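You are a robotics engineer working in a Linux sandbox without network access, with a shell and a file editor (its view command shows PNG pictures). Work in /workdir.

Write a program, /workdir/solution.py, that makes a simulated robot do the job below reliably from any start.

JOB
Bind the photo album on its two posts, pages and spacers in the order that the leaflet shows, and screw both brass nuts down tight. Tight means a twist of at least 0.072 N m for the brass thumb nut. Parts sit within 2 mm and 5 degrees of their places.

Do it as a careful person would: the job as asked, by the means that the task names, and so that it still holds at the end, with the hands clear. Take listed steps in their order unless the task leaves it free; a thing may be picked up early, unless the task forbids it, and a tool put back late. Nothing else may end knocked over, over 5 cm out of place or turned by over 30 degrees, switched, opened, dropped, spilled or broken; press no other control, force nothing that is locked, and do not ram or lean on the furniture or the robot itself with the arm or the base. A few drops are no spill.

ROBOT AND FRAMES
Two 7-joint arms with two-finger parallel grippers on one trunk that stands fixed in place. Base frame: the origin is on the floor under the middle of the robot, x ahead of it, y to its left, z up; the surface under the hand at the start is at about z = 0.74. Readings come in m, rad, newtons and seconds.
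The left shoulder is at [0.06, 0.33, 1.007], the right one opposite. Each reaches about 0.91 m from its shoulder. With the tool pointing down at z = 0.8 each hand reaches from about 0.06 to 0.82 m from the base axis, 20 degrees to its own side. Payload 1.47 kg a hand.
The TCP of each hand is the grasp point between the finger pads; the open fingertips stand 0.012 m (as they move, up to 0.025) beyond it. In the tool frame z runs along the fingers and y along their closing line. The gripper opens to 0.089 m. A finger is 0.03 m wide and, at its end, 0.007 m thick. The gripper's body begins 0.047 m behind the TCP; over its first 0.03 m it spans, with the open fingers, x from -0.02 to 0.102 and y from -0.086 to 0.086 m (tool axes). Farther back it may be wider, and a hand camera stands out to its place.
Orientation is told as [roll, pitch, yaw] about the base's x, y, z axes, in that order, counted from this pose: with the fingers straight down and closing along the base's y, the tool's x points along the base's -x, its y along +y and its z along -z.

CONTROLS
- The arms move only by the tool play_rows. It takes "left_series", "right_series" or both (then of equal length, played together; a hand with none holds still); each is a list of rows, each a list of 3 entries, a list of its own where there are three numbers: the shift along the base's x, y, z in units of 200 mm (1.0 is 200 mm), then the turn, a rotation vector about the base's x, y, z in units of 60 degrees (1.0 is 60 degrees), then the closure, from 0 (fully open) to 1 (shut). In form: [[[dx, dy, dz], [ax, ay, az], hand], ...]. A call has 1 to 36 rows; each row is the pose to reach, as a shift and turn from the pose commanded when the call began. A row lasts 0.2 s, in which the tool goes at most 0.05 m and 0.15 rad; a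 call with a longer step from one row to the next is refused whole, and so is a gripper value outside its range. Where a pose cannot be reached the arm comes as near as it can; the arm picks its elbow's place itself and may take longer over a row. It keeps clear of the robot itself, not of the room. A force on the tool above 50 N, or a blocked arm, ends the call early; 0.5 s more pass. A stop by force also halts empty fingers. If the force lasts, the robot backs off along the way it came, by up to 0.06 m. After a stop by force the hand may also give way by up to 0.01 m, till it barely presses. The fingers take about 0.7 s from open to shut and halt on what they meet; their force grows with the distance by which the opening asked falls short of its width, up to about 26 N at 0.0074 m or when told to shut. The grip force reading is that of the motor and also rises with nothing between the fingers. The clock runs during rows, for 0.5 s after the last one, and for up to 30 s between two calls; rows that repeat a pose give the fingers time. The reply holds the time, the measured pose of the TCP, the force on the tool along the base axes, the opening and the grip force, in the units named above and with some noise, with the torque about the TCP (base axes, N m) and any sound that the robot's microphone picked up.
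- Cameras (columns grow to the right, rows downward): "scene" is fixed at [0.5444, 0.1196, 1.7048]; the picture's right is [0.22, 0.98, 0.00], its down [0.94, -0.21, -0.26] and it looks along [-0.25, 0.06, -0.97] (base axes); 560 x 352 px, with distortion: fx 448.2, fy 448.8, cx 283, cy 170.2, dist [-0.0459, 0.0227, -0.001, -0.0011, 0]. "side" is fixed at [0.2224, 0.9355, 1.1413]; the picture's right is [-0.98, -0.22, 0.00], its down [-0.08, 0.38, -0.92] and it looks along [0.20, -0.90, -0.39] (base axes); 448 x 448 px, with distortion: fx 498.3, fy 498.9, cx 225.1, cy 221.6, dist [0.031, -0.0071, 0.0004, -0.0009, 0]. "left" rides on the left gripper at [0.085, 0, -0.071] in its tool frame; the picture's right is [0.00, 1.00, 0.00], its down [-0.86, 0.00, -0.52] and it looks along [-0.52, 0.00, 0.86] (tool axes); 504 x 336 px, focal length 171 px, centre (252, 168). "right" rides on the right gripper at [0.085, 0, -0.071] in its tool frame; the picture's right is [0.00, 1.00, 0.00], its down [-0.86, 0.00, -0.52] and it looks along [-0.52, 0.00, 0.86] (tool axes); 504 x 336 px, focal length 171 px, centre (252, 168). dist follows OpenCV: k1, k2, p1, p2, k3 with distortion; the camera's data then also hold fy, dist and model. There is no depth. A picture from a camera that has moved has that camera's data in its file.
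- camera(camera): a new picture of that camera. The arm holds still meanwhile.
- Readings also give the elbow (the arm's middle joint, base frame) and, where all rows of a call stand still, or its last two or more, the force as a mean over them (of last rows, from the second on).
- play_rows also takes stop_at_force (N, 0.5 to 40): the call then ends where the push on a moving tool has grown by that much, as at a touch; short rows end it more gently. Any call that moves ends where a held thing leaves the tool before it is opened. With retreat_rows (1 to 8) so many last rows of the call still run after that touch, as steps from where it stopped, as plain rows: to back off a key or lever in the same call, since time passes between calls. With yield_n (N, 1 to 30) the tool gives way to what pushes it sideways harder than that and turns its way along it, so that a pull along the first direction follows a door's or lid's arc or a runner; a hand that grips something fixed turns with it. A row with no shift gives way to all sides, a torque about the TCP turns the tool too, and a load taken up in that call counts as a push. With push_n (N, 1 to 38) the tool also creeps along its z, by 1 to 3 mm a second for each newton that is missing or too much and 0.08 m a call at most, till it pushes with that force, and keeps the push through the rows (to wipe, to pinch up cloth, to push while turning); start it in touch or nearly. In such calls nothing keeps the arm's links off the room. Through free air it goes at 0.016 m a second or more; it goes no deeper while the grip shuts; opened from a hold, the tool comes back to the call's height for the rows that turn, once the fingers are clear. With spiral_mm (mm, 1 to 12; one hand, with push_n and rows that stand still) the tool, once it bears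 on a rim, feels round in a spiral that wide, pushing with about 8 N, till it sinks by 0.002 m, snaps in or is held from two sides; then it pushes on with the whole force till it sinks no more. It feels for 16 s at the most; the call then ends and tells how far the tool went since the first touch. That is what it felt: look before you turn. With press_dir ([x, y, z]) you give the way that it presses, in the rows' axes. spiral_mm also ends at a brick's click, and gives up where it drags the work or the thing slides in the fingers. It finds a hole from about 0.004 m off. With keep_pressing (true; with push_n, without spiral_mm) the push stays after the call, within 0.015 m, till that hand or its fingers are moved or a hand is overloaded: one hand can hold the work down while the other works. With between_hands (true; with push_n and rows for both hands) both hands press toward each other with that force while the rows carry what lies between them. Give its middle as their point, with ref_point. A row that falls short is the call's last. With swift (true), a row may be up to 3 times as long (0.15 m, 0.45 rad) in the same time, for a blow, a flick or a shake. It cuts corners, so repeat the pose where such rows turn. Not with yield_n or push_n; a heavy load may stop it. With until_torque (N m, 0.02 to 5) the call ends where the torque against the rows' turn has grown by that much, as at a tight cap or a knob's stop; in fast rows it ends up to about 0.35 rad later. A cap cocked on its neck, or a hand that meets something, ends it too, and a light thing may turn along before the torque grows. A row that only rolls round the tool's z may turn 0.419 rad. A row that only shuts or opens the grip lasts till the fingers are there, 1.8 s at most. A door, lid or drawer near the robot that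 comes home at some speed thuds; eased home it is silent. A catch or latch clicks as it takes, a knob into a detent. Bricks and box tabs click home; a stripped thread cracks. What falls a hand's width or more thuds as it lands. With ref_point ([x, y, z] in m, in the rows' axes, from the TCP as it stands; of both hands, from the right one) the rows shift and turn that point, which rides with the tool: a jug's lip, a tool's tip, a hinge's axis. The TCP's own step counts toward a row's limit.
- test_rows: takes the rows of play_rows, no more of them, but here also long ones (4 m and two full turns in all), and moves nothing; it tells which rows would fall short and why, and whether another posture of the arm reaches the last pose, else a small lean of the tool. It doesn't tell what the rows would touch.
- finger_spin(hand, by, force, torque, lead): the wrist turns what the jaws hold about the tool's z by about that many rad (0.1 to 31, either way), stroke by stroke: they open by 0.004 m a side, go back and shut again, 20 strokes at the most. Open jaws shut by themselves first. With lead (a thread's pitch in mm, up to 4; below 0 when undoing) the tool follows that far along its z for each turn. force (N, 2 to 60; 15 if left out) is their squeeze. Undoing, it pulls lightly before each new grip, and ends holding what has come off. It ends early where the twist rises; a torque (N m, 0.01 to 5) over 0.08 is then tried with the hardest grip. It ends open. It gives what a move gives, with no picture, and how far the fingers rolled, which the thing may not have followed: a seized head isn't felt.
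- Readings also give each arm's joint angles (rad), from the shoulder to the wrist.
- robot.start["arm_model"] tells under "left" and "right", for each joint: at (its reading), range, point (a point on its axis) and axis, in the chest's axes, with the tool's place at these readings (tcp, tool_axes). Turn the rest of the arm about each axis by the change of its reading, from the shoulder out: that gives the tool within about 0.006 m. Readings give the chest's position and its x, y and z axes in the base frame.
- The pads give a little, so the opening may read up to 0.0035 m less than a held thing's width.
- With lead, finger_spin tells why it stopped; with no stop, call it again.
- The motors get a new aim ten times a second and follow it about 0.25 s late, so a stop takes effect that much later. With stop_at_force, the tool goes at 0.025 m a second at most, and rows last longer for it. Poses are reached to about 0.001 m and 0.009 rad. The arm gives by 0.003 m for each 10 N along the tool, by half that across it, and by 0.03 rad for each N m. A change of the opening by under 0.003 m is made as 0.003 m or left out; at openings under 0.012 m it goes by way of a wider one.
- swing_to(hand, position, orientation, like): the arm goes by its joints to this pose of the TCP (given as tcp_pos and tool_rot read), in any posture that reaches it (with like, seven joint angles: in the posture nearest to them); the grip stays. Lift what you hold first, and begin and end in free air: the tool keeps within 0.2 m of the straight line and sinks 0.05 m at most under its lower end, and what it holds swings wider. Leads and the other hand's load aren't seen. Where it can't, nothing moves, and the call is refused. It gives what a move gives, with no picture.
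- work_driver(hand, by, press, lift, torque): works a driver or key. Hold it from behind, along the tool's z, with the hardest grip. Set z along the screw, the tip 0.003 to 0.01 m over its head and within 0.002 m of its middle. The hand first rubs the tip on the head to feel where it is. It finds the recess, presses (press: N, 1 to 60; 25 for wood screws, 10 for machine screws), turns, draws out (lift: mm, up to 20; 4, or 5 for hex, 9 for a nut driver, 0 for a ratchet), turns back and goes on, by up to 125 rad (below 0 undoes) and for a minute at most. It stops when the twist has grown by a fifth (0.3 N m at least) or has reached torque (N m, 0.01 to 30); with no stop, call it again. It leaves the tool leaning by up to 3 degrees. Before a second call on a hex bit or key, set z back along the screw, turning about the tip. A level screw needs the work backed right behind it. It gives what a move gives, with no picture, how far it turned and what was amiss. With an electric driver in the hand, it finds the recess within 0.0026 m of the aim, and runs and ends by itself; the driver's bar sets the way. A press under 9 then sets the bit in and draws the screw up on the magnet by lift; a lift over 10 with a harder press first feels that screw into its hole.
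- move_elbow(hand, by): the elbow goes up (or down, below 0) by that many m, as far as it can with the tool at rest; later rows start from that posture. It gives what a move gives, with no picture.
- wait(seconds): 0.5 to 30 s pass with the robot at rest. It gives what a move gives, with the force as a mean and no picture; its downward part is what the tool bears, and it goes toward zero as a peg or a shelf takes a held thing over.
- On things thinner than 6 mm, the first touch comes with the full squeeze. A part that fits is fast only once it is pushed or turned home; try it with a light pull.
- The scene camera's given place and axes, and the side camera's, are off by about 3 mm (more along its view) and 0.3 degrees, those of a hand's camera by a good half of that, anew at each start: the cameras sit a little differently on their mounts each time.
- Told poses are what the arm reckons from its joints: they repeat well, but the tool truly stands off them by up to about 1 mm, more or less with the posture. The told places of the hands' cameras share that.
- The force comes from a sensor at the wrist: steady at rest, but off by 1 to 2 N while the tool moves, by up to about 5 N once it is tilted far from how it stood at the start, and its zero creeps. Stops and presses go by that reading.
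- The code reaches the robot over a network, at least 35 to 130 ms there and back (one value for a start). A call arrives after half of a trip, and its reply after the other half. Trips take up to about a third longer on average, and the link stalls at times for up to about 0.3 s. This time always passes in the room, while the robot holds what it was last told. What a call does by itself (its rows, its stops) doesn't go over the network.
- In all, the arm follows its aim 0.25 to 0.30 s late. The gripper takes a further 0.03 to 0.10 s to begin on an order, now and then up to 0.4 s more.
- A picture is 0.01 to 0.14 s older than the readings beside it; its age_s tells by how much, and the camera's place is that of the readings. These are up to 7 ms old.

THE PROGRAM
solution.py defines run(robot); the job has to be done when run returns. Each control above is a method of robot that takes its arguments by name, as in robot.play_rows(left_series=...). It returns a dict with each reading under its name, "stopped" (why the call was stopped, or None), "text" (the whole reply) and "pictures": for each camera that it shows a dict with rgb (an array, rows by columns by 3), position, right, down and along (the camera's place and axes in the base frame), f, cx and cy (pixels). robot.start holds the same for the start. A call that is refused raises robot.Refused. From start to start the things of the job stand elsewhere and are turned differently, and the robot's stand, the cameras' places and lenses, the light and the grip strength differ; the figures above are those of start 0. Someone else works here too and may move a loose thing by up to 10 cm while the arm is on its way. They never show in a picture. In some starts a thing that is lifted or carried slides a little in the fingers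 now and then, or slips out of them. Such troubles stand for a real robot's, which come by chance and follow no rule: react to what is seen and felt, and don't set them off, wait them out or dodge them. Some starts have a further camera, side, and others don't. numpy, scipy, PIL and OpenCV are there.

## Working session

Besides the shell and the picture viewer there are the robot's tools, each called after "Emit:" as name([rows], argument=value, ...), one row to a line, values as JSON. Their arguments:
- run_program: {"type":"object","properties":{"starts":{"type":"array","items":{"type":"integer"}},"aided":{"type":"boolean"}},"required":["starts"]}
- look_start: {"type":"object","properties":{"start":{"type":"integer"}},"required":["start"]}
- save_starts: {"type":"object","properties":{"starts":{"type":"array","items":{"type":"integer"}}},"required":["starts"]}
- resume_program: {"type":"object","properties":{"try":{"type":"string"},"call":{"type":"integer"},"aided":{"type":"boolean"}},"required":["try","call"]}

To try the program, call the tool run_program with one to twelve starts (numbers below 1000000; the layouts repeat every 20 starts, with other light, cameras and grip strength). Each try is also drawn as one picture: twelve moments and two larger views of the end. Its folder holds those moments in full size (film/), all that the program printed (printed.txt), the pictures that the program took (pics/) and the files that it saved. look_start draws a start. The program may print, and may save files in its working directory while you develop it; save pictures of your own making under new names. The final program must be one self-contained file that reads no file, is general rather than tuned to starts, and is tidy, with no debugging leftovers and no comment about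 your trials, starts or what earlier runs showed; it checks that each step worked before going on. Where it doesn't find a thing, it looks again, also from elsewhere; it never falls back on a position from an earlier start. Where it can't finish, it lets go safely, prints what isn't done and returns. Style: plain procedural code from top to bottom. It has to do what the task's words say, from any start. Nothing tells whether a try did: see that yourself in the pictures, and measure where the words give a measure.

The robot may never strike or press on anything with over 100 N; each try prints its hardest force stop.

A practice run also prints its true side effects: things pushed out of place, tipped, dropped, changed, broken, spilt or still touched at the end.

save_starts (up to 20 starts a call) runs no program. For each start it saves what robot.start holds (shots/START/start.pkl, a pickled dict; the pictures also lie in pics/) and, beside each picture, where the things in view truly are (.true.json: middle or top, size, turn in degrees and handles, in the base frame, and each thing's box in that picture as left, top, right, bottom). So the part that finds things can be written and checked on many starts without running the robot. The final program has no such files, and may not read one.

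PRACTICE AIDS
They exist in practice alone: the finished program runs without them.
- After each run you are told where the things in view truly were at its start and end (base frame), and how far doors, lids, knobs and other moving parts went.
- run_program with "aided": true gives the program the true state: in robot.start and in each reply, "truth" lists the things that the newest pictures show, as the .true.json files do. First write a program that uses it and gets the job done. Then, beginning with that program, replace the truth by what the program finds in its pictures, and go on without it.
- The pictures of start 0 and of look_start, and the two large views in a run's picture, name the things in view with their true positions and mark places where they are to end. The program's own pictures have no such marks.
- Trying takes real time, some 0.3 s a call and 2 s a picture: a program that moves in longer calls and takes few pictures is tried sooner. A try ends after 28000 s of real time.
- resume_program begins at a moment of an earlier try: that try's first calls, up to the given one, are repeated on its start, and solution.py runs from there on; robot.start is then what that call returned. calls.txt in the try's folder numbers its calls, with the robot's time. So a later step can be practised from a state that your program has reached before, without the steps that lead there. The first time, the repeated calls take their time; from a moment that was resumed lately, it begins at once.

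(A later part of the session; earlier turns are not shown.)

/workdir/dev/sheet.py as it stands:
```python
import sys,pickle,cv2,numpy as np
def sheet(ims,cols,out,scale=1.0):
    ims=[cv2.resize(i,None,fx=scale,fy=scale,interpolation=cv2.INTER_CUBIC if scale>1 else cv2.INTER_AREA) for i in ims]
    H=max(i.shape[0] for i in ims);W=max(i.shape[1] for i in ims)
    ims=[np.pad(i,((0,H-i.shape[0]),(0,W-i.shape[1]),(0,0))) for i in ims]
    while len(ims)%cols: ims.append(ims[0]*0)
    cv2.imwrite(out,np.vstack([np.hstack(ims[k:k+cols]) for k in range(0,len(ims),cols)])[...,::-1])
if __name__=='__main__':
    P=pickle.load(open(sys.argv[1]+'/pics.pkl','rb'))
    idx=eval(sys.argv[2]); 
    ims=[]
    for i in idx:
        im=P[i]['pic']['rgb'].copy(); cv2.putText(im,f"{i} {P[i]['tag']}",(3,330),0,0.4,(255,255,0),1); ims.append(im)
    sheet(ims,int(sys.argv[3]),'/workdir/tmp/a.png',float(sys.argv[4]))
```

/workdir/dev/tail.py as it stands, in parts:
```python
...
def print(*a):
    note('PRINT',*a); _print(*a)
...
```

Emit:
run_program(starts=[112,132,99,100,101,102,103,104,105,106,107,108])

```text
start 112: the program ran to its end; ended at 966 s after 443 calls; force stops 0; side effects: none; picture: runs/047_start112/film.png
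truly, at the start (base frame, m): album back middle [0.56, 0.223, 0.76], turned 62.0 degrees; lake page middle [0.603, 0.38, 0.759], turned -90.0 degrees; spacer strip middle [0.625, 0.076, 0.757], turned -87.0 degrees; poppies page middle [0.467, 0.49, 0.759], turned -90.0 degrees; spacer strip middle [0.57, 0.073, 0.757], turned -87.0 degrees; sunset page middle [0.603, 0.49, 0.759], turned -90.0 degrees; spacer strip middle [0.515, 0.07, 0.757], turned -87.0 degrees; daisies page middle [0.467, 0.38, 0.759], turned -90.0 degrees; album cover middle [0.586, -0.041, 0.756], turned -87.0 degrees; brass thumb nut middle [0.576, -0.107, 0.754], turned 64.0 degrees; brass thumb nut middle [0.463, 0.021, 0.754], turned 135.0 degrees; album page board middle [0.54, 0.435, 0.748], turned -90.0 degrees; cardboard base middle [0.538, -0.197, 0.745], turned 93.0 degrees; album cover board middle [0.538, 0.011, 0.748], turned -87.0 degrees; photo album leaflet middle [0.819, 0.135, 0.873], turned -87.0 degrees
truly, at the end (base frame, m): album back middle [0.409, 0.254, 0.76], turned -131.0 degrees; lake page middle [0.405, 0.258, 0.749], turned -131.0 degrees; spacer strip middle [0.444, 0.224, 0.761], turned -132.0 degrees; poppies page middle [0.405, 0.258, 0.754], turned -131.0 degrees; spacer strip middle [0.444, 0.224, 0.75], turned -131.0 degrees; sunset page middle [0.405, 0.258, 0.76], turned -132.0 degrees; spacer strip middle [0.444, 0.224, 0.755], turned -131.0 degrees; daisies page middle [0.406, 0.259, 0.765], turned -132.0 degrees; album cover middle [0.409, 0.255, 0.768], turned -132.0 degrees; brass thumb nut middle [0.456, 0.237, 0.778], turned -6.0 degrees; brass thumb nut middle [0.432, 0.21, 0.778], turned 61.0 degrees; album page board middle [0.54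, 0.435, 0.748], turned -90.0 degrees; cardboard base middle [0.538, -0.197, 0.745], turned 93.0 degrees; album cover board middle [0.538, 0.011, 0.748], turned -87.0 degrees
The album is bound and both nuts are tight.

start 132: the program ran to its end; ended at 972 s after 437 calls; force stops 0; side effects: none; picture: runs/047_start132/film.png
truly, at the start (base frame, m): album back middle [0.56, 0.223, 0.76], turned 62.0 degrees; lake page middle [0.603, 0.38, 0.759], turned -90.0 degrees; spacer strip middle [0.625, 0.076, 0.757], turned -87.0 degrees; poppies page middle [0.467, 0.49, 0.759], turned -90.0 degrees; spacer strip middle [0.57, 0.073, 0.757], turned -87.0 degrees; sunset page middle [0.603, 0.49, 0.759], turned -90.0 degrees; spacer strip middle [0.515, 0.07, 0.757], turned -87.0 degrees; daisies page middle [0.467, 0.38, 0.759], turned -90.0 degrees; album cover middle [0.586, -0.041, 0.756], turned -87.0 degrees; brass thumb nut middle [0.576, -0.107, 0.754], turned 64.0 degrees; brass thumb nut middle [0.463, 0.021, 0.754], turned 135.0 degrees; album cover board middle [0.538, 0.011, 0.748], turned -87.0 degrees; cardboard base middle [0.538, -0.196, 0.745], turned 93.0 degrees; album page board middle [0.54, 0.435, 0.748], turned -90.0 degrees; photo album leaflet middle [0.819, 0.135, 0.873], turned -87.0 degrees
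truly, at the end (base frame, m): album back middle [0.401, 0.253, 0.76], turned -142.0 degrees; lake page middle [0.399, 0.257, 0.749], turned -142.0 degrees; spacer strip middle [0.43, 0.216, 0.75], turned -142.0 degrees; poppies page middle [0.399, 0.257, 0.754], turned -142.0 degrees; spacer strip middle [0.43, 0.216, 0.755], turned -142.0 degrees; sunset page middle [0.398, 0.257, 0.76], turned -142.0 degrees; spacer strip middle [0.431, 0.216, 0.761], turned -142.0 degrees; daisies page middle [0.398, 0.257, 0.765], turned -142.0 degrees; album cover middle [0.402, 0.253, 0.768], turned -142.0 degrees; brass thumb nut middle [0.445, 0.227, 0.778], turned -16.0 degrees; brass thumb nut middle [0.416, 0.205, 0.778], turned 55.0 degrees; album page board middle [0.54, 0.435, 0.748], turned -90.0 degrees; cardboard base middle [0.538, -0.196, 0.745], turned 93.0 degrees; album cover board middle [0.538, 0.011, 0.748], turned -87.0 degrees
The green: it has slid in the fingers.
The album is bound and both nuts are tight.

start 99: the program ran to its end; ended at 961 s after 445 calls; force stops 0; side effects: none; picture: runs/047_start99/film.png
truly, at the start (base frame, m): album back middle [0.438, 0.122, 0.76], turned -19.0 degrees; lake page middle [0.453, 0.28, 0.759], turned -90.0 degrees; spacer strip middle [0.48, -0.025, 0.757], turned -90.0 degrees; poppies page middle [0.317, 0.39, 0.759], turned -90.0 degrees; spacer strip middle [0.425, -0.025, 0.757], turned -90.0 degrees; sunset page middle [0.453, 0.39, 0.759], turned -90.0 degrees; spacer strip middle [0.37, -0.025, 0.757], turned -90.0 degrees; daisies page middle [0.317, 0.28, 0.759], turned -90.0 degrees; album cover middle [0.435, -0.14, 0.756], turned -90.0 degrees; brass thumb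 nut middle [0.349, -0.151, 0.754], turned 134.0 degrees; brass thumb nut middle [0.292, -0.232, 0.746], turned 34.0 degrees; cardboard base middle [0.373, -0.298, 0.745], turned 91.0 degrees; album cover board middle [0.39, -0.085, 0.748], turned -90.0 degrees; photo album leaflet middle [0.672, 0.159, 0.873], turned -87.0 degrees; album page board middle [0.39, 0.335, 0.748], turned -90.0 degrees
truly, at the end (base frame, m): album back middle [0.304, 0.154, 0.76], turned -116.0 degrees; lake page middle [0.3, 0.156, 0.749], turned -116.0 degrees; spacer strip middle [0.347, 0.134, 0.755], turned -116.0 degrees; poppies page middle [0.3, 0.157, 0.754], turned -116.0 degrees; spacer strip middle [0.347, 0.134, 0.761], turned -116.0 degrees; sunset page middle [0.3, 0.157, 0.76], turned -116.0 degrees; spacer strip middle [0.347, 0.134, 0.75], turned -116.0 degrees; daisies page middle [0.301, 0.158, 0.765], turned -117.0 degrees; album cover middle [0.305, 0.155, 0.768], turned -116.0 degrees; brass thumb nut middle [0.355, 0.15, 0.778], turned 84.0 degrees; brass thumb nut middle [0.339, 0.118, 0.778], turned 139.0 degrees; cardboard base middle [0.373, -0.298, 0.745], turned 91.0 degrees; album page board middle [0.39, 0.335, 0.748], turned -90.0 degrees; album cover board middle [0.39, -0.085, 0.748], turned -90.0 degrees; photo album leaflet middle [0.672, 0.159, 0.873], turned -87.0 degrees
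The album is bound and both nuts are tight.

start 100: the program ran to its end; ended at 955 s after 441 calls; force stops 0; side effects: none; picture: runs/047_start100/film.png
truly, at the start (base frame, m): album back middle [0.398, 0.178, 0.76], turned 65.0 degrees; lake page middle [0.453, 0.33, 0.759], turned -90.0 degrees; spacer strip middle [0.48, 0.025, 0.757], turned -90.0 degrees; poppies page middle [0.317, 0.44, 0.759], turned -90.0 degrees; spacer strip middle [0.425, 0.025, 0.757], turned -90.0 degrees; sunset page middle [0.453, 0.44, 0.759], turned -90.0 degrees; spacer strip middle [0.37, 0.025, 0.757], turned -90.0 degrees; daisies page middle [0.317, 0.33, 0.759], turned -90.0 degrees; album cover middle [0.435, -0.09, 0.756], turned -90.0 degrees; brass thumb nut middle [0.304, -0.053, 0.754], turned -146.0 degrees; brass thumb nut middle [0.484, 0.099, 0.746], turned -150.0 degrees; album cover board middle [0.39, -0.035, 0.748], turned -90.0 degrees; cardboard base middle [0.411, -0.249, 0.745], turned 81.0 degrees; album page board middle [0.39, 0.385, 0.748], turned -90.0 degrees; photo album leaflet middle [0.675, 0.189, 0.873], turned -97.0 degrees
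truly, at the end (base frame, m): album back middle [0.302, 0.197, 0.76], turned -123.0 degrees; lake page middle [0.297, 0.199, 0.749], turned -123.0 degrees; spacer strip middle [0.341, 0.171, 0.75], turned -123.0 degrees; poppies page middle [0.298, 0.199, 0.754], turned -123.0 degrees; spacer strip middle [0.341, 0.171, 0.755], turned -123.0 degrees; sunset page middle [0.298, 0.2, 0.76], turned -123.0 degrees; spacer strip middle [0.341, 0.172, 0.761], turned -123.0 degrees; daisies page middle [0.298, 0.2, 0.765], turned -124.0 degrees; album cover middle [0.303, 0.197, 0.768], turned -123.0 degrees; brass thumb nut middle [0.332, 0.156, 0.778], turned 158.0 degrees; brass thumb nut middle [0.352, 0.186, 0.778], turned -113.0 degrees; cardboard base middle [0.411, -0.249, 0.745], turned 81.0 degrees; album page board middle [0.39, 0.385, 0.748], turned -90.0 degrees; album cover board middle [0.39, -0.035, 0.748], turned -90.0 degrees; photo album leaflet middle [0.675, 0.189, 0.873], turned -97.0 degrees
The album is bound and both nuts are tight.

start 101: the program ran to its end; ended at 925 s after 444 calls; force stops 0; side effects: none; picture: runs/047_start101/film.png
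truly, at the start (base frame, m): album back middle [0.465, 0.07, 0.76], turned 167.0 degrees; lake page middle [0.503, 0.23, 0.759], turned -90.0 degrees; spacer strip middle [0.536, -0.077, 0.757], turned -90.0 degrees; poppies page middle [0.367, 0.34, 0.759], turned -90.0 degrees; spacer strip middle [0.481, -0.077, 0.757], turned -90.0 degrees; sunset page middle [0.503, 0.34, 0.759], turned -90.0 degrees; spacer strip middle [0.426, -0.077, 0.757], turned -90.0 degrees; daisies page middle [0.367, 0.23, 0.759], turned -90.0 degrees; album cover middle [0.491, -0.192, 0.756], turned -90.0 degrees; brass thumb nut middle [0.337, -0.158, 0.754], turned 176.0 degrees; brass thumb nut middle [0.372, -0.239, 0.754], turned 34.0 degrees; cardboard base middle [0.426, -0.344, 0.745], turned 91.0 degrees; album cover board middle [0.446, -0.137, 0.748], turned -90.0 degrees; album page board middle [0.44, 0.285, 0.748], turned -90.0 degrees; photo album leaflet middle [0.744, 0.009, 0.873], turned -99.0 degrees
truly, at the end (base frame, m): album back middle [0.356, 0.102, 0.76], turned -114.0 degrees; lake page middle [0.351, 0.104, 0.749], turned -113.0 degrees; spacer strip middle [0.398, 0.084, 0.761], turned -114.0 degrees; poppies page middle [0.351, 0.105, 0.754], turned -114.0 degrees; spacer strip middle [0.398, 0.083, 0.755], turned -114.0 degrees; sunset page middle [0.351, 0.104, 0.76], turned -114.0 degrees; spacer strip middle [0.398, 0.084, 0.75], turned -113.0 degrees; daisies page middle [0.351, 0.104, 0.765], turned -114.0 degrees; album cover middle [0.356, 0.103, 0.768], turned -114.0 degrees; brass thumb nut middle [0.406, 0.1, 0.778], turned 119.0 degrees; brass thumb nut middle [0.391, 0.067, 0.778], turned -24.0 degrees; cardboard base middle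 [0.426, -0.344, 0.745], turned 91.0 degrees; album cover board middle [0.446, -0.137, 0.748], turned -90.0 degrees; album page board middle [0.44, 0.285, 0.748], turned -90.0 degrees
The album: stopped in row 9 (left hand): the held thing left the tool; the commanded pose is now the measured one.
The album is bound and both nuts are tight.

start 102: the program ran to its end; ended at 999 s after 449 calls; force stops 0; side effects: none; picture: runs/047_start102/film.png
truly, at the start (base frame, m): album back middle [0.516, 0.128, 0.76], turned 28.0 degrees; lake page middle [0.553, 0.28, 0.759], turned -90.0 degrees; spacer strip middle [0.58, -0.025, 0.757], turned -90.0 degrees; poppies page middle [0.417, 0.39, 0.759], turned -90.0 degrees; spacer strip middle [0.525, -0.025, 0.757], turned -90.0 degrees; sunset page middle [0.553, 0.39, 0.759], turned -90.0 degrees; spacer strip middle [0.47, -0.025, 0.757], turned -90.0 degrees; daisies page middle [0.417, 0.28, 0.759], turned -90.0 degrees; album cover middle [0.535, -0.14, 0.756], turned -90.0 degrees; brass thumb nut middle [0.621, 0.036, 0.754], turned -89.0 degrees; brass thumb nut middle [0.328, -0.087, 0.746], turned 35.0 degrees; album cover board middle [0.49, -0.085, 0.748], turned -90.0 degrees; cardboard base middle [0.457, -0.292, 0.745], turned 95.0 degrees; album page board middle [0.49, 0.335, 0.748], turned -90.0 degrees; photo album leaflet middle [0.817, 0.067, 0.873], turned -106.0 degrees
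truly, at the end (base frame, m): album back middle [0.407, 0.157, 0.76], turned -111.0 degrees; lake page middle [0.402, 0.159, 0.749], turned -111.0 degrees; spacer strip middle [0.45, 0.14, 0.75], turned -111.0 degrees; poppies page middle [0.402, 0.159, 0.754], turned -111.0 degrees; spacer strip middle [0.45, 0.14, 0.755], turned -111.0 degrees; sunset page middle [0.402, 0.159, 0.76], turned -111.0 degrees; spacer strip middle [0.45, 0.14, 0.761], turned -111.0 degrees; daisies page middle [0.402, 0.16, 0.765], turned -112.0 degrees; album cover middle [0.406, 0.158, 0.768], turned -111.0 degrees; brass thumb nut middle [0.457, 0.157, 0.778], turned 1.0 degrees; brass thumb nut middle [0.444, 0.123, 0.778], turned -28.0 degrees; cardboard base middle [0.457, -0.292, 0.745], turned 95.0 degrees; album page board middle [0.49, 0.335, 0.748], turned -90.0 degrees; album cover board middle [0.49, -0.085, 0.748], turned -90.0 degrees
The album is bound and both nuts are tight.

start 103: the program ran to its end; ended at 899 s after 410 calls; force stops 0; side effects: none; picture: runs/047_start103/film.png
truly, at the start (base frame, m): album back middle [0.415, 0.168, 0.76], turned -61.0 degrees; lake page middle [0.453, 0.33, 0.759], turned -90.0 degrees; spacer strip middle [0.494, 0.028, 0.757], turned -88.0 degrees; poppies page middle [0.317, 0.44, 0.759], turned -90.0 degrees; spacer strip middle [0.439, 0.025, 0.757], turned -88.0 degrees; sunset page middle [0.453, 0.44, 0.759], turned -90.0 degrees; spacer strip middle [0.384, 0.023, 0.757], turned -88.0 degrees; daisies page middle [0.317, 0.33, 0.759], turned -90.0 degrees; album cover middle [0.454, -0.089, 0.756], turned -88.0 degrees; brass thumb nut middle [0.299, -0.132, 0.754], turned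 -87.0 degrees; brass thumb nut middle [0.346, -0.123, 0.754], turned 176.0 degrees; photo album leaflet middle [0.713, 0.217, 0.873], turned -87.0 degrees; album page board middle [0.39, 0.385, 0.748], turned -90.0 degrees; cardboard base middle [0.39, -0.239, 0.745], turned 90.0 degrees; album cover board middle [0.407, -0.036, 0.748], turned -88.0 degrees
truly, at the end (base frame, m): album back middle [0.309, 0.201, 0.76], turned -117.0 degrees; lake page middle [0.304, 0.202, 0.749], turned -117.0 degrees; spacer strip middle [0.351, 0.18, 0.755], turned -117.0 degrees; poppies page middle [0.305, 0.203, 0.754], turned -117.0 degrees; spacer strip middle [0.351, 0.179, 0.75], turned -117.0 degrees; sunset page middle [0.304, 0.203, 0.76], turned -117.0 degrees; spacer strip middle [0.351, 0.18, 0.761], turned -117.0 degrees; daisies page middle [0.305, 0.202, 0.765], turned -117.0 degrees; album cover middle [0.309, 0.201, 0.768], turned -117.0 degrees; brass thumb nut middle [0.343, 0.163, 0.778], turned -144.0 degrees; brass thumb nut middle [0.359, 0.195, 0.778], turned 120.0 degrees; cardboard base middle [0.39, -0.239, 0.745], turned 90.0 degrees; album page board middle [0.39, 0.385, 0.748], turned -90.0 degrees; album cover board middle [0.407, -0.036, 0.748], turned -88.0 degrees; photo album leaflet middle [0.713, 0.217, 0.873], turned -87.0 degrees
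The album is bound and both nuts are tight.

start 104: the program ran to its end; ended at 998 s after 448 calls; force stops 0; side effects: none; picture: runs/047_start104/film.png
truly, at the start (base frame, m): album back middle [0.567, 0.129, 0.76], turned -54.0 degrees; lake page middle [0.603, 0.28, 0.759], turned -90.0 degrees; spacer strip middle [0.644, -0.026, 0.757], turned -91.0 degrees; poppies page middle [0.467, 0.39, 0.759], turned -90.0 degrees; spacer strip middle [0.589, -0.026, 0.757], turned -91.0 degrees; sunset page middle [0.603, 0.39, 0.759], turned -90.0 degrees; spacer strip middle [0.534, -0.025, 0.757], turned -91.0 degrees; daisies page middle [0.467, 0.28, 0.759], turned -90.0 degrees; album cover middle [0.598, -0.141, 0.756], turned -91.0 degrees; brass thumb nut middle [0.403, -0.121, 0.747], turned -81.0 degrees; brass thumb nut middle [0.475, -0.07, 0.754], turned -179.0 degrees; cardboard base middle [0.55, -0.3, 0.745], turned 95.0 degrees; album page board middle [0.54, 0.335, 0.748], turned -90.0 degrees; album cover board middle [0.554, -0.086, 0.748], turned -91.0 degrees
truly, at the end (base frame, m): album back middle [0.451, 0.157, 0.76], turned -115.0 degrees; lake page middle [0.447, 0.159, 0.749], turned -115.0 degrees; spacer strip middle [0.494, 0.138, 0.75], turned -115.0 degrees; poppies page middle [0.447, 0.159, 0.754], turned -115.0 degrees; spacer strip middle [0.494, 0.137, 0.755], turned -115.0 degrees; sunset page middle [0.447, 0.16, 0.76], turned -115.0 degrees; spacer strip middle [0.494, 0.138, 0.761], turned -115.0 degrees; daisies page middle [0.447, 0.159, 0.765], turned -115.0 degrees; album cover middle [0.452, 0.158, 0.768], turned -115.0 degrees; brass thumb nut middle [0.501, 0.154, 0.778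], turned 52.0 degrees; brass thumb nut middle [0.486, 0.121, 0.778], turned 138.0 degrees; cardboard base middle [0.55, -0.3, 0.745], turned 95.0 degrees; album page board middle [0.54, 0.336, 0.748], turned -90.0 degrees; album cover board middle [0.554, -0.086, 0.748], turned -91.0 degrees
The album is bound and both nuts are tight.

start 105: the program ran to its end; ended at 966 s after 468 calls; force stops 0; side effects: none; picture: runs/047_start105/film.png
truly, at the start (base frame, m): album back middle [0.45, 0.171, 0.76], turned 42.0 degrees; lake page middle [0.503, 0.33, 0.759], turned -90.0 degrees; spacer strip middle [0.535, 0.023, 0.757], turned -89.0 degrees; poppies page middle [0.367, 0.44, 0.759], turned -90.0 degrees; spacer strip middle [0.48, 0.022, 0.757], turned -89.0 degrees; sunset page middle [0.503, 0.44, 0.759], turned -90.0 degrees; spacer strip middle [0.425, 0.021, 0.757], turned -89.0 degrees; daisies page middle [0.367, 0.33, 0.759], turned -90.0 degrees; album cover middle [0.491, -0.093, 0.756], turned -89.0 degrees; brass thumb nut middle [0.314, 0.024, 0.754], turned -80.0 degrees; brass thumb nut middle [0.361, -0.16, 0.754], turned -138.0 degrees; cardboard base middle [0.488, -0.25, 0.745], turned 89.0 degrees; album cover board middle [0.446, -0.039, 0.748], turned -89.0 degrees; album page board middle [0.44, 0.385, 0.748], turned -90.0 degrees; photo album leaflet middle [0.757, 0.08, 0.873], turned -105.0 degrees
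truly, at the end (base frame, m): album back middle [0.352, 0.203, 0.76], turned -120.0 degrees; lake page middle [0.347, 0.206, 0.749], turned -119.0 degrees; spacer strip middle [0.393, 0.181, 0.761], turned -120.0 degrees; poppies page middle [0.347, 0.206, 0.754], turned -120.0 degrees; spacer strip middle [0.393, 0.181, 0.755], turned -120.0 degrees; sunset page middle [0.347, 0.206, 0.76], turned -120.0 degrees; spacer strip middle [0.393, 0.18, 0.75], turned -119.0 degrees; daisies page middle [0.348, 0.207, 0.765], turned -120.0 degrees; album cover middle [0.352, 0.204, 0.768], turned -120.0 degrees; brass thumb nut middle [0.384, 0.165, 0.778], turned 136.0 degrees; brass thumb nut middle [0.402, 0.196, 0.778], turned 165.0 degrees; cardboard base middle [0.488, -0.25, 0.745], turned 89.0 degrees; album page board middle [0.44, 0.386, 0.748], turned -90.0 degrees; album cover board middle [0.446, -0.039, 0.748], turned -89.0 degrees
The blue: stopped in row 5 (left hand): the held thing left the tool; the commanded pose is now the measured one.
The orange: stopped in row 7 (left hand): the held thing left the tool; the commanded pose is now the measured one.
The album is bound and both nuts are tight.

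start 106: the program ran to its end; ended at 888 s after 400 calls; force stops 0; side effects: none; picture: runs/047_start106/film.png
truly, at the start (base frame, m): album back middle [0.382, 0.179, 0.76], turned -123.0 degrees; lake page middle [0.453, 0.33, 0.759], turned -90.0 degrees; spacer strip middle [0.48, 0.025, 0.757], turned -90.0 degrees; poppies page middle [0.317, 0.44, 0.759], turned -90.0 degrees; spacer strip middle [0.425, 0.025, 0.757], turned -90.0 degrees; sunset page middle [0.453, 0.44, 0.759], turned -90.0 degrees; spacer strip middle [0.37, 0.025, 0.757], turned -90.0 degrees; daisies page middle [0.317, 0.33, 0.759], turned -90.0 degrees; album cover middle [0.435, -0.09, 0.756], turned -90.0 degrees; brass thumb nut middle [0.339, 0.012, 0.754], turned 92.0 degrees; brass thumb nut middle [0.308, -0.039, 0.754], turned -5.0 degrees; photo album leaflet middle [0.712, 0.139, 0.873], turned -81.0 degrees; album page board middle [0.39, 0.385, 0.748], turned -90.0 degrees; album cover board middle [0.39, -0.035, 0.748], turned -90.0 degrees; cardboard base middle [0.451, -0.241, 0.745], turned 87.0 degrees
truly, at the end (base frame, m): album back middle [0.306, 0.206, 0.76], turned -111.0 degrees; lake page middle [0.301, 0.208, 0.749], turned -111.0 degrees; spacer strip middle [0.349, 0.19, 0.75], turned -111.0 degrees; poppies page middle [0.301, 0.208, 0.754], turned -111.0 degrees; spacer strip middle [0.35, 0.189, 0.755], turned -111.0 degrees; sunset page middle [0.301, 0.209, 0.76], turned -111.0 degrees; spacer strip middle [0.35, 0.19, 0.761], turned -111.0 degrees; daisies page middle [0.301, 0.209, 0.765], turned -111.0 degrees; album cover middle [0.306, 0.207, 0.768], turned -111.0 degrees; brass thumb nut middle [0.344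, 0.173, 0.778], turned 38.0 degrees; brass thumb nut middle [0.356, 0.206, 0.778], turned -58.0 degrees; cardboard base middle [0.451, -0.241, 0.745], turned 87.0 degrees; album page board middle [0.39, 0.385, 0.748], turned -90.0 degrees; album cover board middle [0.39, -0.035, 0.748], turned -90.0 degrees
The album is bound and both nuts are tight.

start 107: the program ran to its end; ended at 951 s after 404 calls; force stops 0; side effects: none; picture: runs/047_start107/film.png
truly, at the start (base frame, m): album back middle [0.442, 0.12, 0.76], turned -83.0 degrees; lake page middle [0.553, 0.28, 0.759], turned -90.0 degrees; spacer strip middle [0.578, -0.021, 0.757], turned -87.0 degrees; poppies page middle [0.417, 0.39, 0.759], turned -90.0 degrees; spacer strip middle [0.523, -0.024, 0.757], turned -87.0 degrees; sunset page middle [0.553, 0.39, 0.759], turned -90.0 degrees; spacer strip middle [0.468, -0.027, 0.757], turned -87.0 degrees; daisies page middle [0.417, 0.28, 0.759], turned -90.0 degrees; album cover middle [0.539, -0.138, 0.756], turned -87.0 degrees; brass thumb nut middle [0.536, -0.083, 0.754], turned 169.0 degrees; brass thumb nut middle [0.432, -0.174, 0.754], turned -129.0 degrees; cardboard base middle [0.44, -0.296, 0.745], turned 90.0 degrees; album cover board middle [0.491, -0.086, 0.748], turned -87.0 degrees; album page board middle [0.49, 0.335, 0.748], turned -90.0 degrees; photo album leaflet middle [0.776, 0.136, 0.873], turned -89.0 degrees
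truly, at the end (base frame, m): album back middle [0.403, 0.153, 0.76], turned -120.0 degrees; lake page middle [0.398, 0.155, 0.749], turned -120.0 degrees; spacer strip middle [0.443, 0.13, 0.75], turned -120.0 degrees; poppies page middle [0.398, 0.156, 0.754], turned -120.0 degrees; spacer strip middle [0.443, 0.13, 0.755], turned -120.0 degrees; sunset page middle [0.398, 0.156, 0.76], turned -120.0 degrees; spacer strip middle [0.443, 0.13, 0.761], turned -120.0 degrees; daisies page middle [0.398, 0.156, 0.765], turned -120.0 degrees; album cover middle [0.403, 0.154, 0.768], turned -120.0 degrees; brass thumb nut middle [0.452, 0.146, 0.778], turned 115.0 degrees; brass thumb nut middle [0.434, 0.114, 0.778], turned 175.0 degrees; cardboard base middle [0.44, -0.296, 0.745], turned 90.0 degrees; album page board middle [0.49, 0.335, 0.748], turned -90.0 degrees; album cover board middle [0.491, -0.086, 0.748], turned -87.0 degrees
The album is bound and both nuts are tight.

start 108: the program ran to its end; ended at 882 s after 386 calls; force stops 0; side effects: none; picture: runs/047_start108/film.png
truly, at the start (base frame, m): album back middle [0.535, 0.196, 0.76], turned -98.0 degrees; lake page middle [0.553, 0.33, 0.759], turned -90.0 degrees; spacer strip middle [0.58, 0.025, 0.757], turned -90.0 degrees; poppies page middle [0.417, 0.44, 0.759], turned -90.0 degrees; spacer strip middle [0.525, 0.025, 0.757], turned -90.0 degrees; sunset page middle [0.553, 0.44, 0.759], turned -90.0 degrees; spacer strip middle [0.47, 0.025, 0.757], turned -90.0 degrees; daisies page middle [0.417, 0.33, 0.759], turned -90.0 degrees; album cover middle [0.535, -0.09, 0.756], turned -90.0 degrees; brass thumb nut middle [0.487, -0.033, 0.754], turned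 131.0 degrees; brass thumb nut middle [0.378, -0.158, 0.754], turned -140.0 degrees; album cover board middle [0.49, -0.035, 0.748], turned -90.0 degrees; album page board middle [0.49, 0.385, 0.748], turned -90.0 degrees; cardboard base middle [0.532, -0.249, 0.745], turned 84.0 degrees; photo album leaflet middle [0.784, 0.092, 0.873], turned -94.0 degrees
truly, at the end (base frame, m): album back middle [0.411, 0.206, 0.76], turned -111.0 degrees; lake page middle [0.405, 0.207, 0.749], turned -111.0 degrees; spacer strip middle [0.454, 0.189, 0.75], turned -111.0 degrees; poppies page middle [0.405, 0.208, 0.754], turned -111.0 degrees; spacer strip middle [0.454, 0.19, 0.755], turned -111.0 degrees; sunset page middle [0.406, 0.207, 0.76], turned -110.0 degrees; spacer strip middle [0.454, 0.189, 0.761], turned -110.0 degrees; daisies page middle [0.406, 0.209, 0.765], turned -112.0 degrees; album cover middle [0.411, 0.207, 0.768], turned -111.0 degrees; brass thumb nut middle [0.448, 0.172, 0.778], turned 79.0 degrees; brass thumb nut middle [0.461, 0.206, 0.778], turned 169.0 degrees; cardboard base middle [0.532, -0.249, 0.745], turned 84.0 degrees; album page board middle [0.49, 0.386, 0.748], turned -90.0 degrees; album cover board middle [0.49, -0.035, 0.748], turned -90.0 degrees
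The album is bound and both nuts are tight.
```

```bash
cd /workdir && cp solution.py dev/final_v4.py && python3 - <<'E'
import numpy as np
# start: back, nut, nut, lake, poppies, sunset, daisies, cover (x, y in mm, yaw)
D={112:[(409,254,-131),(456,237),(432,210),(405,258,-131),(405,258,-131),(405,258,-132),(406,259,-132),(409,255,-132)],
132:[(401,253,-142),(445,227),(416,205),(399,257,-142),(399,257,-142),(398,257,-142),(398,257,-142),(402,253,-142)],
99:[(304,154,-116),(355,150),(339,118),(300,156,-116),(300,157,-116),(300,157,-116),(301,158,-117),(305,155,-116)],
100:[(302,197,-123),(352,186),(332,156),(297,199,-123),(298,199,-123),(298,200,-123),(298,200,-124),(303,197,-123)],
101:[(356,102,-114),(406,100),(391,67),(351,104,-113),(351,105,-114),(351,104,-114),(351,104,-114),(356,103,-114)],
102:[(407,157,-111),(457,157),(444,123),(402,159,-111),(402,159,-111),(402,159,-111),(402,160,-112),(406,158,-111)],
103:[(309,201,-117),(359,195),(343,163),(304,202,-117),(305,203,-117),(304,203,-117),(305,202,-117),(309,201,-117)],
104:[(451,157,-115),(501,154),(486,121),(447,159,-115),(447,159,-115),(447,160,-115),(447,159,-115),(452,158,-115)],
105:[(352,203,-120),(402,196),(384,165),(347,206,-119),(347,206,-120),(347,206,-120),(348,207,-120),(352,204,-120)],
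106:[(306,206,-111),(356,206),(344,173),(301,208,-111),(301,208,-111),(301,209,-111),(301,209,-111),(306,207,-111)],
107:[(403,153,-120),(452,146),(434,114),(398,155,-120),(398,156,-120),(398,156,-120),(398,156,-120),(403,154,-120)],
108:[(411,206,-111),(461,206),(448,172),(405,207,-111),(405,208,-111),(406,207,-110),(406,209,-112),(411,207,-111)]}
for n,v in D.items():
    a=np.radians(v[0][2]+90); d=np.array([np.cos(a),np.sin(a)])
    c=(np.array(v[0][:2])+(np.add(v[1],v[2])/2-47*d))/2
    print(n,[round(float(np.linalg.norm(np.array(p[:2])-(c-k*d))),1) for p,k in zip(v[3:],(5,5,5,5,0))],max(abs(p[2]-v[0][2]) for p in v[3:]))
import sys,glob; sys.path.insert(0,'dev')
from sheet import *
ims=[]
for n in D:
    f=sorted(glob.glob(f'runs/047_start{n}/pics/*_right.png'))[-2]
    im=cv2.imread(f)[...,::-1][110:260,187:317].copy(); im=cv2.resize(im,None,fx=2,fy=2,interpolation=cv2.INTER_CUBIC)
    cv2.putText(im,str(n),(3,16),0,0.6,(255,0,0),2); ims.append(im)
sheet(ims,6,'tmp/a.png')
E
python3 - <<'E'
import ast,re
s=open('/workdir/solution.py').read(); t=ast.parse(s)
names=[n.name for n in t.body if isinstance(n,(ast.FunctionDef,ast.ClassDef))]
for n in t.body:
    if isinstance(n,ast.Assign): names+=[x.id for g in n.targets for x in ast.walk(g) if isinstance(x,ast.Name)]
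print('unused',[n for n in names if len(re.findall(r'\b'+n+r'\b',s))<2], 'duplicates',{n for n in names if names.count(n)>1})
E
grep -nE "note\(|truth|open\(|pickle|import |start [0-9]|trial|debug" solution.py; cmp solution.py runs/047_start99/solution.py && echo same
```

```text
112 [0.6, 0.6, 0.6, 1.9, 0.9] 1
132 [0.8, 0.8, 0.2, 0.2, 0.7] 0
99 [0.5, 0.5, 0.5, 1.9, 0.9] 1
100 [1.2, 0.5, 0.5, 0.5, 0.7] 1
101 [0.4, 0.7, 0.4, 0.4, 0.7] 1
102 [0.3, 0.3, 0.3, 1.3, 1.3] 1
103 [1.1, 0.4, 0.6, 1.0, 0.3] 0
104 [0.7, 0.7, 0.9, 0.7, 1.3] 0
105 [0.8, 0.8, 0.8, 1.0, 0.5] 1
106 [0.4, 0.4, 1.1, 1.1, 0.8] 0
107 [0.8, 0.4, 0.4, 0.4, 0.8] 0
108 [1.3, 1.2, 0.7, 1.3, 1.1] 1
unused [] duplicates set()
2:import cv2
3:import numpy as np
4:from scipy.ndimage import gaussian_filter1d
5:from scipy.spatial.transform import Rotation
same
```

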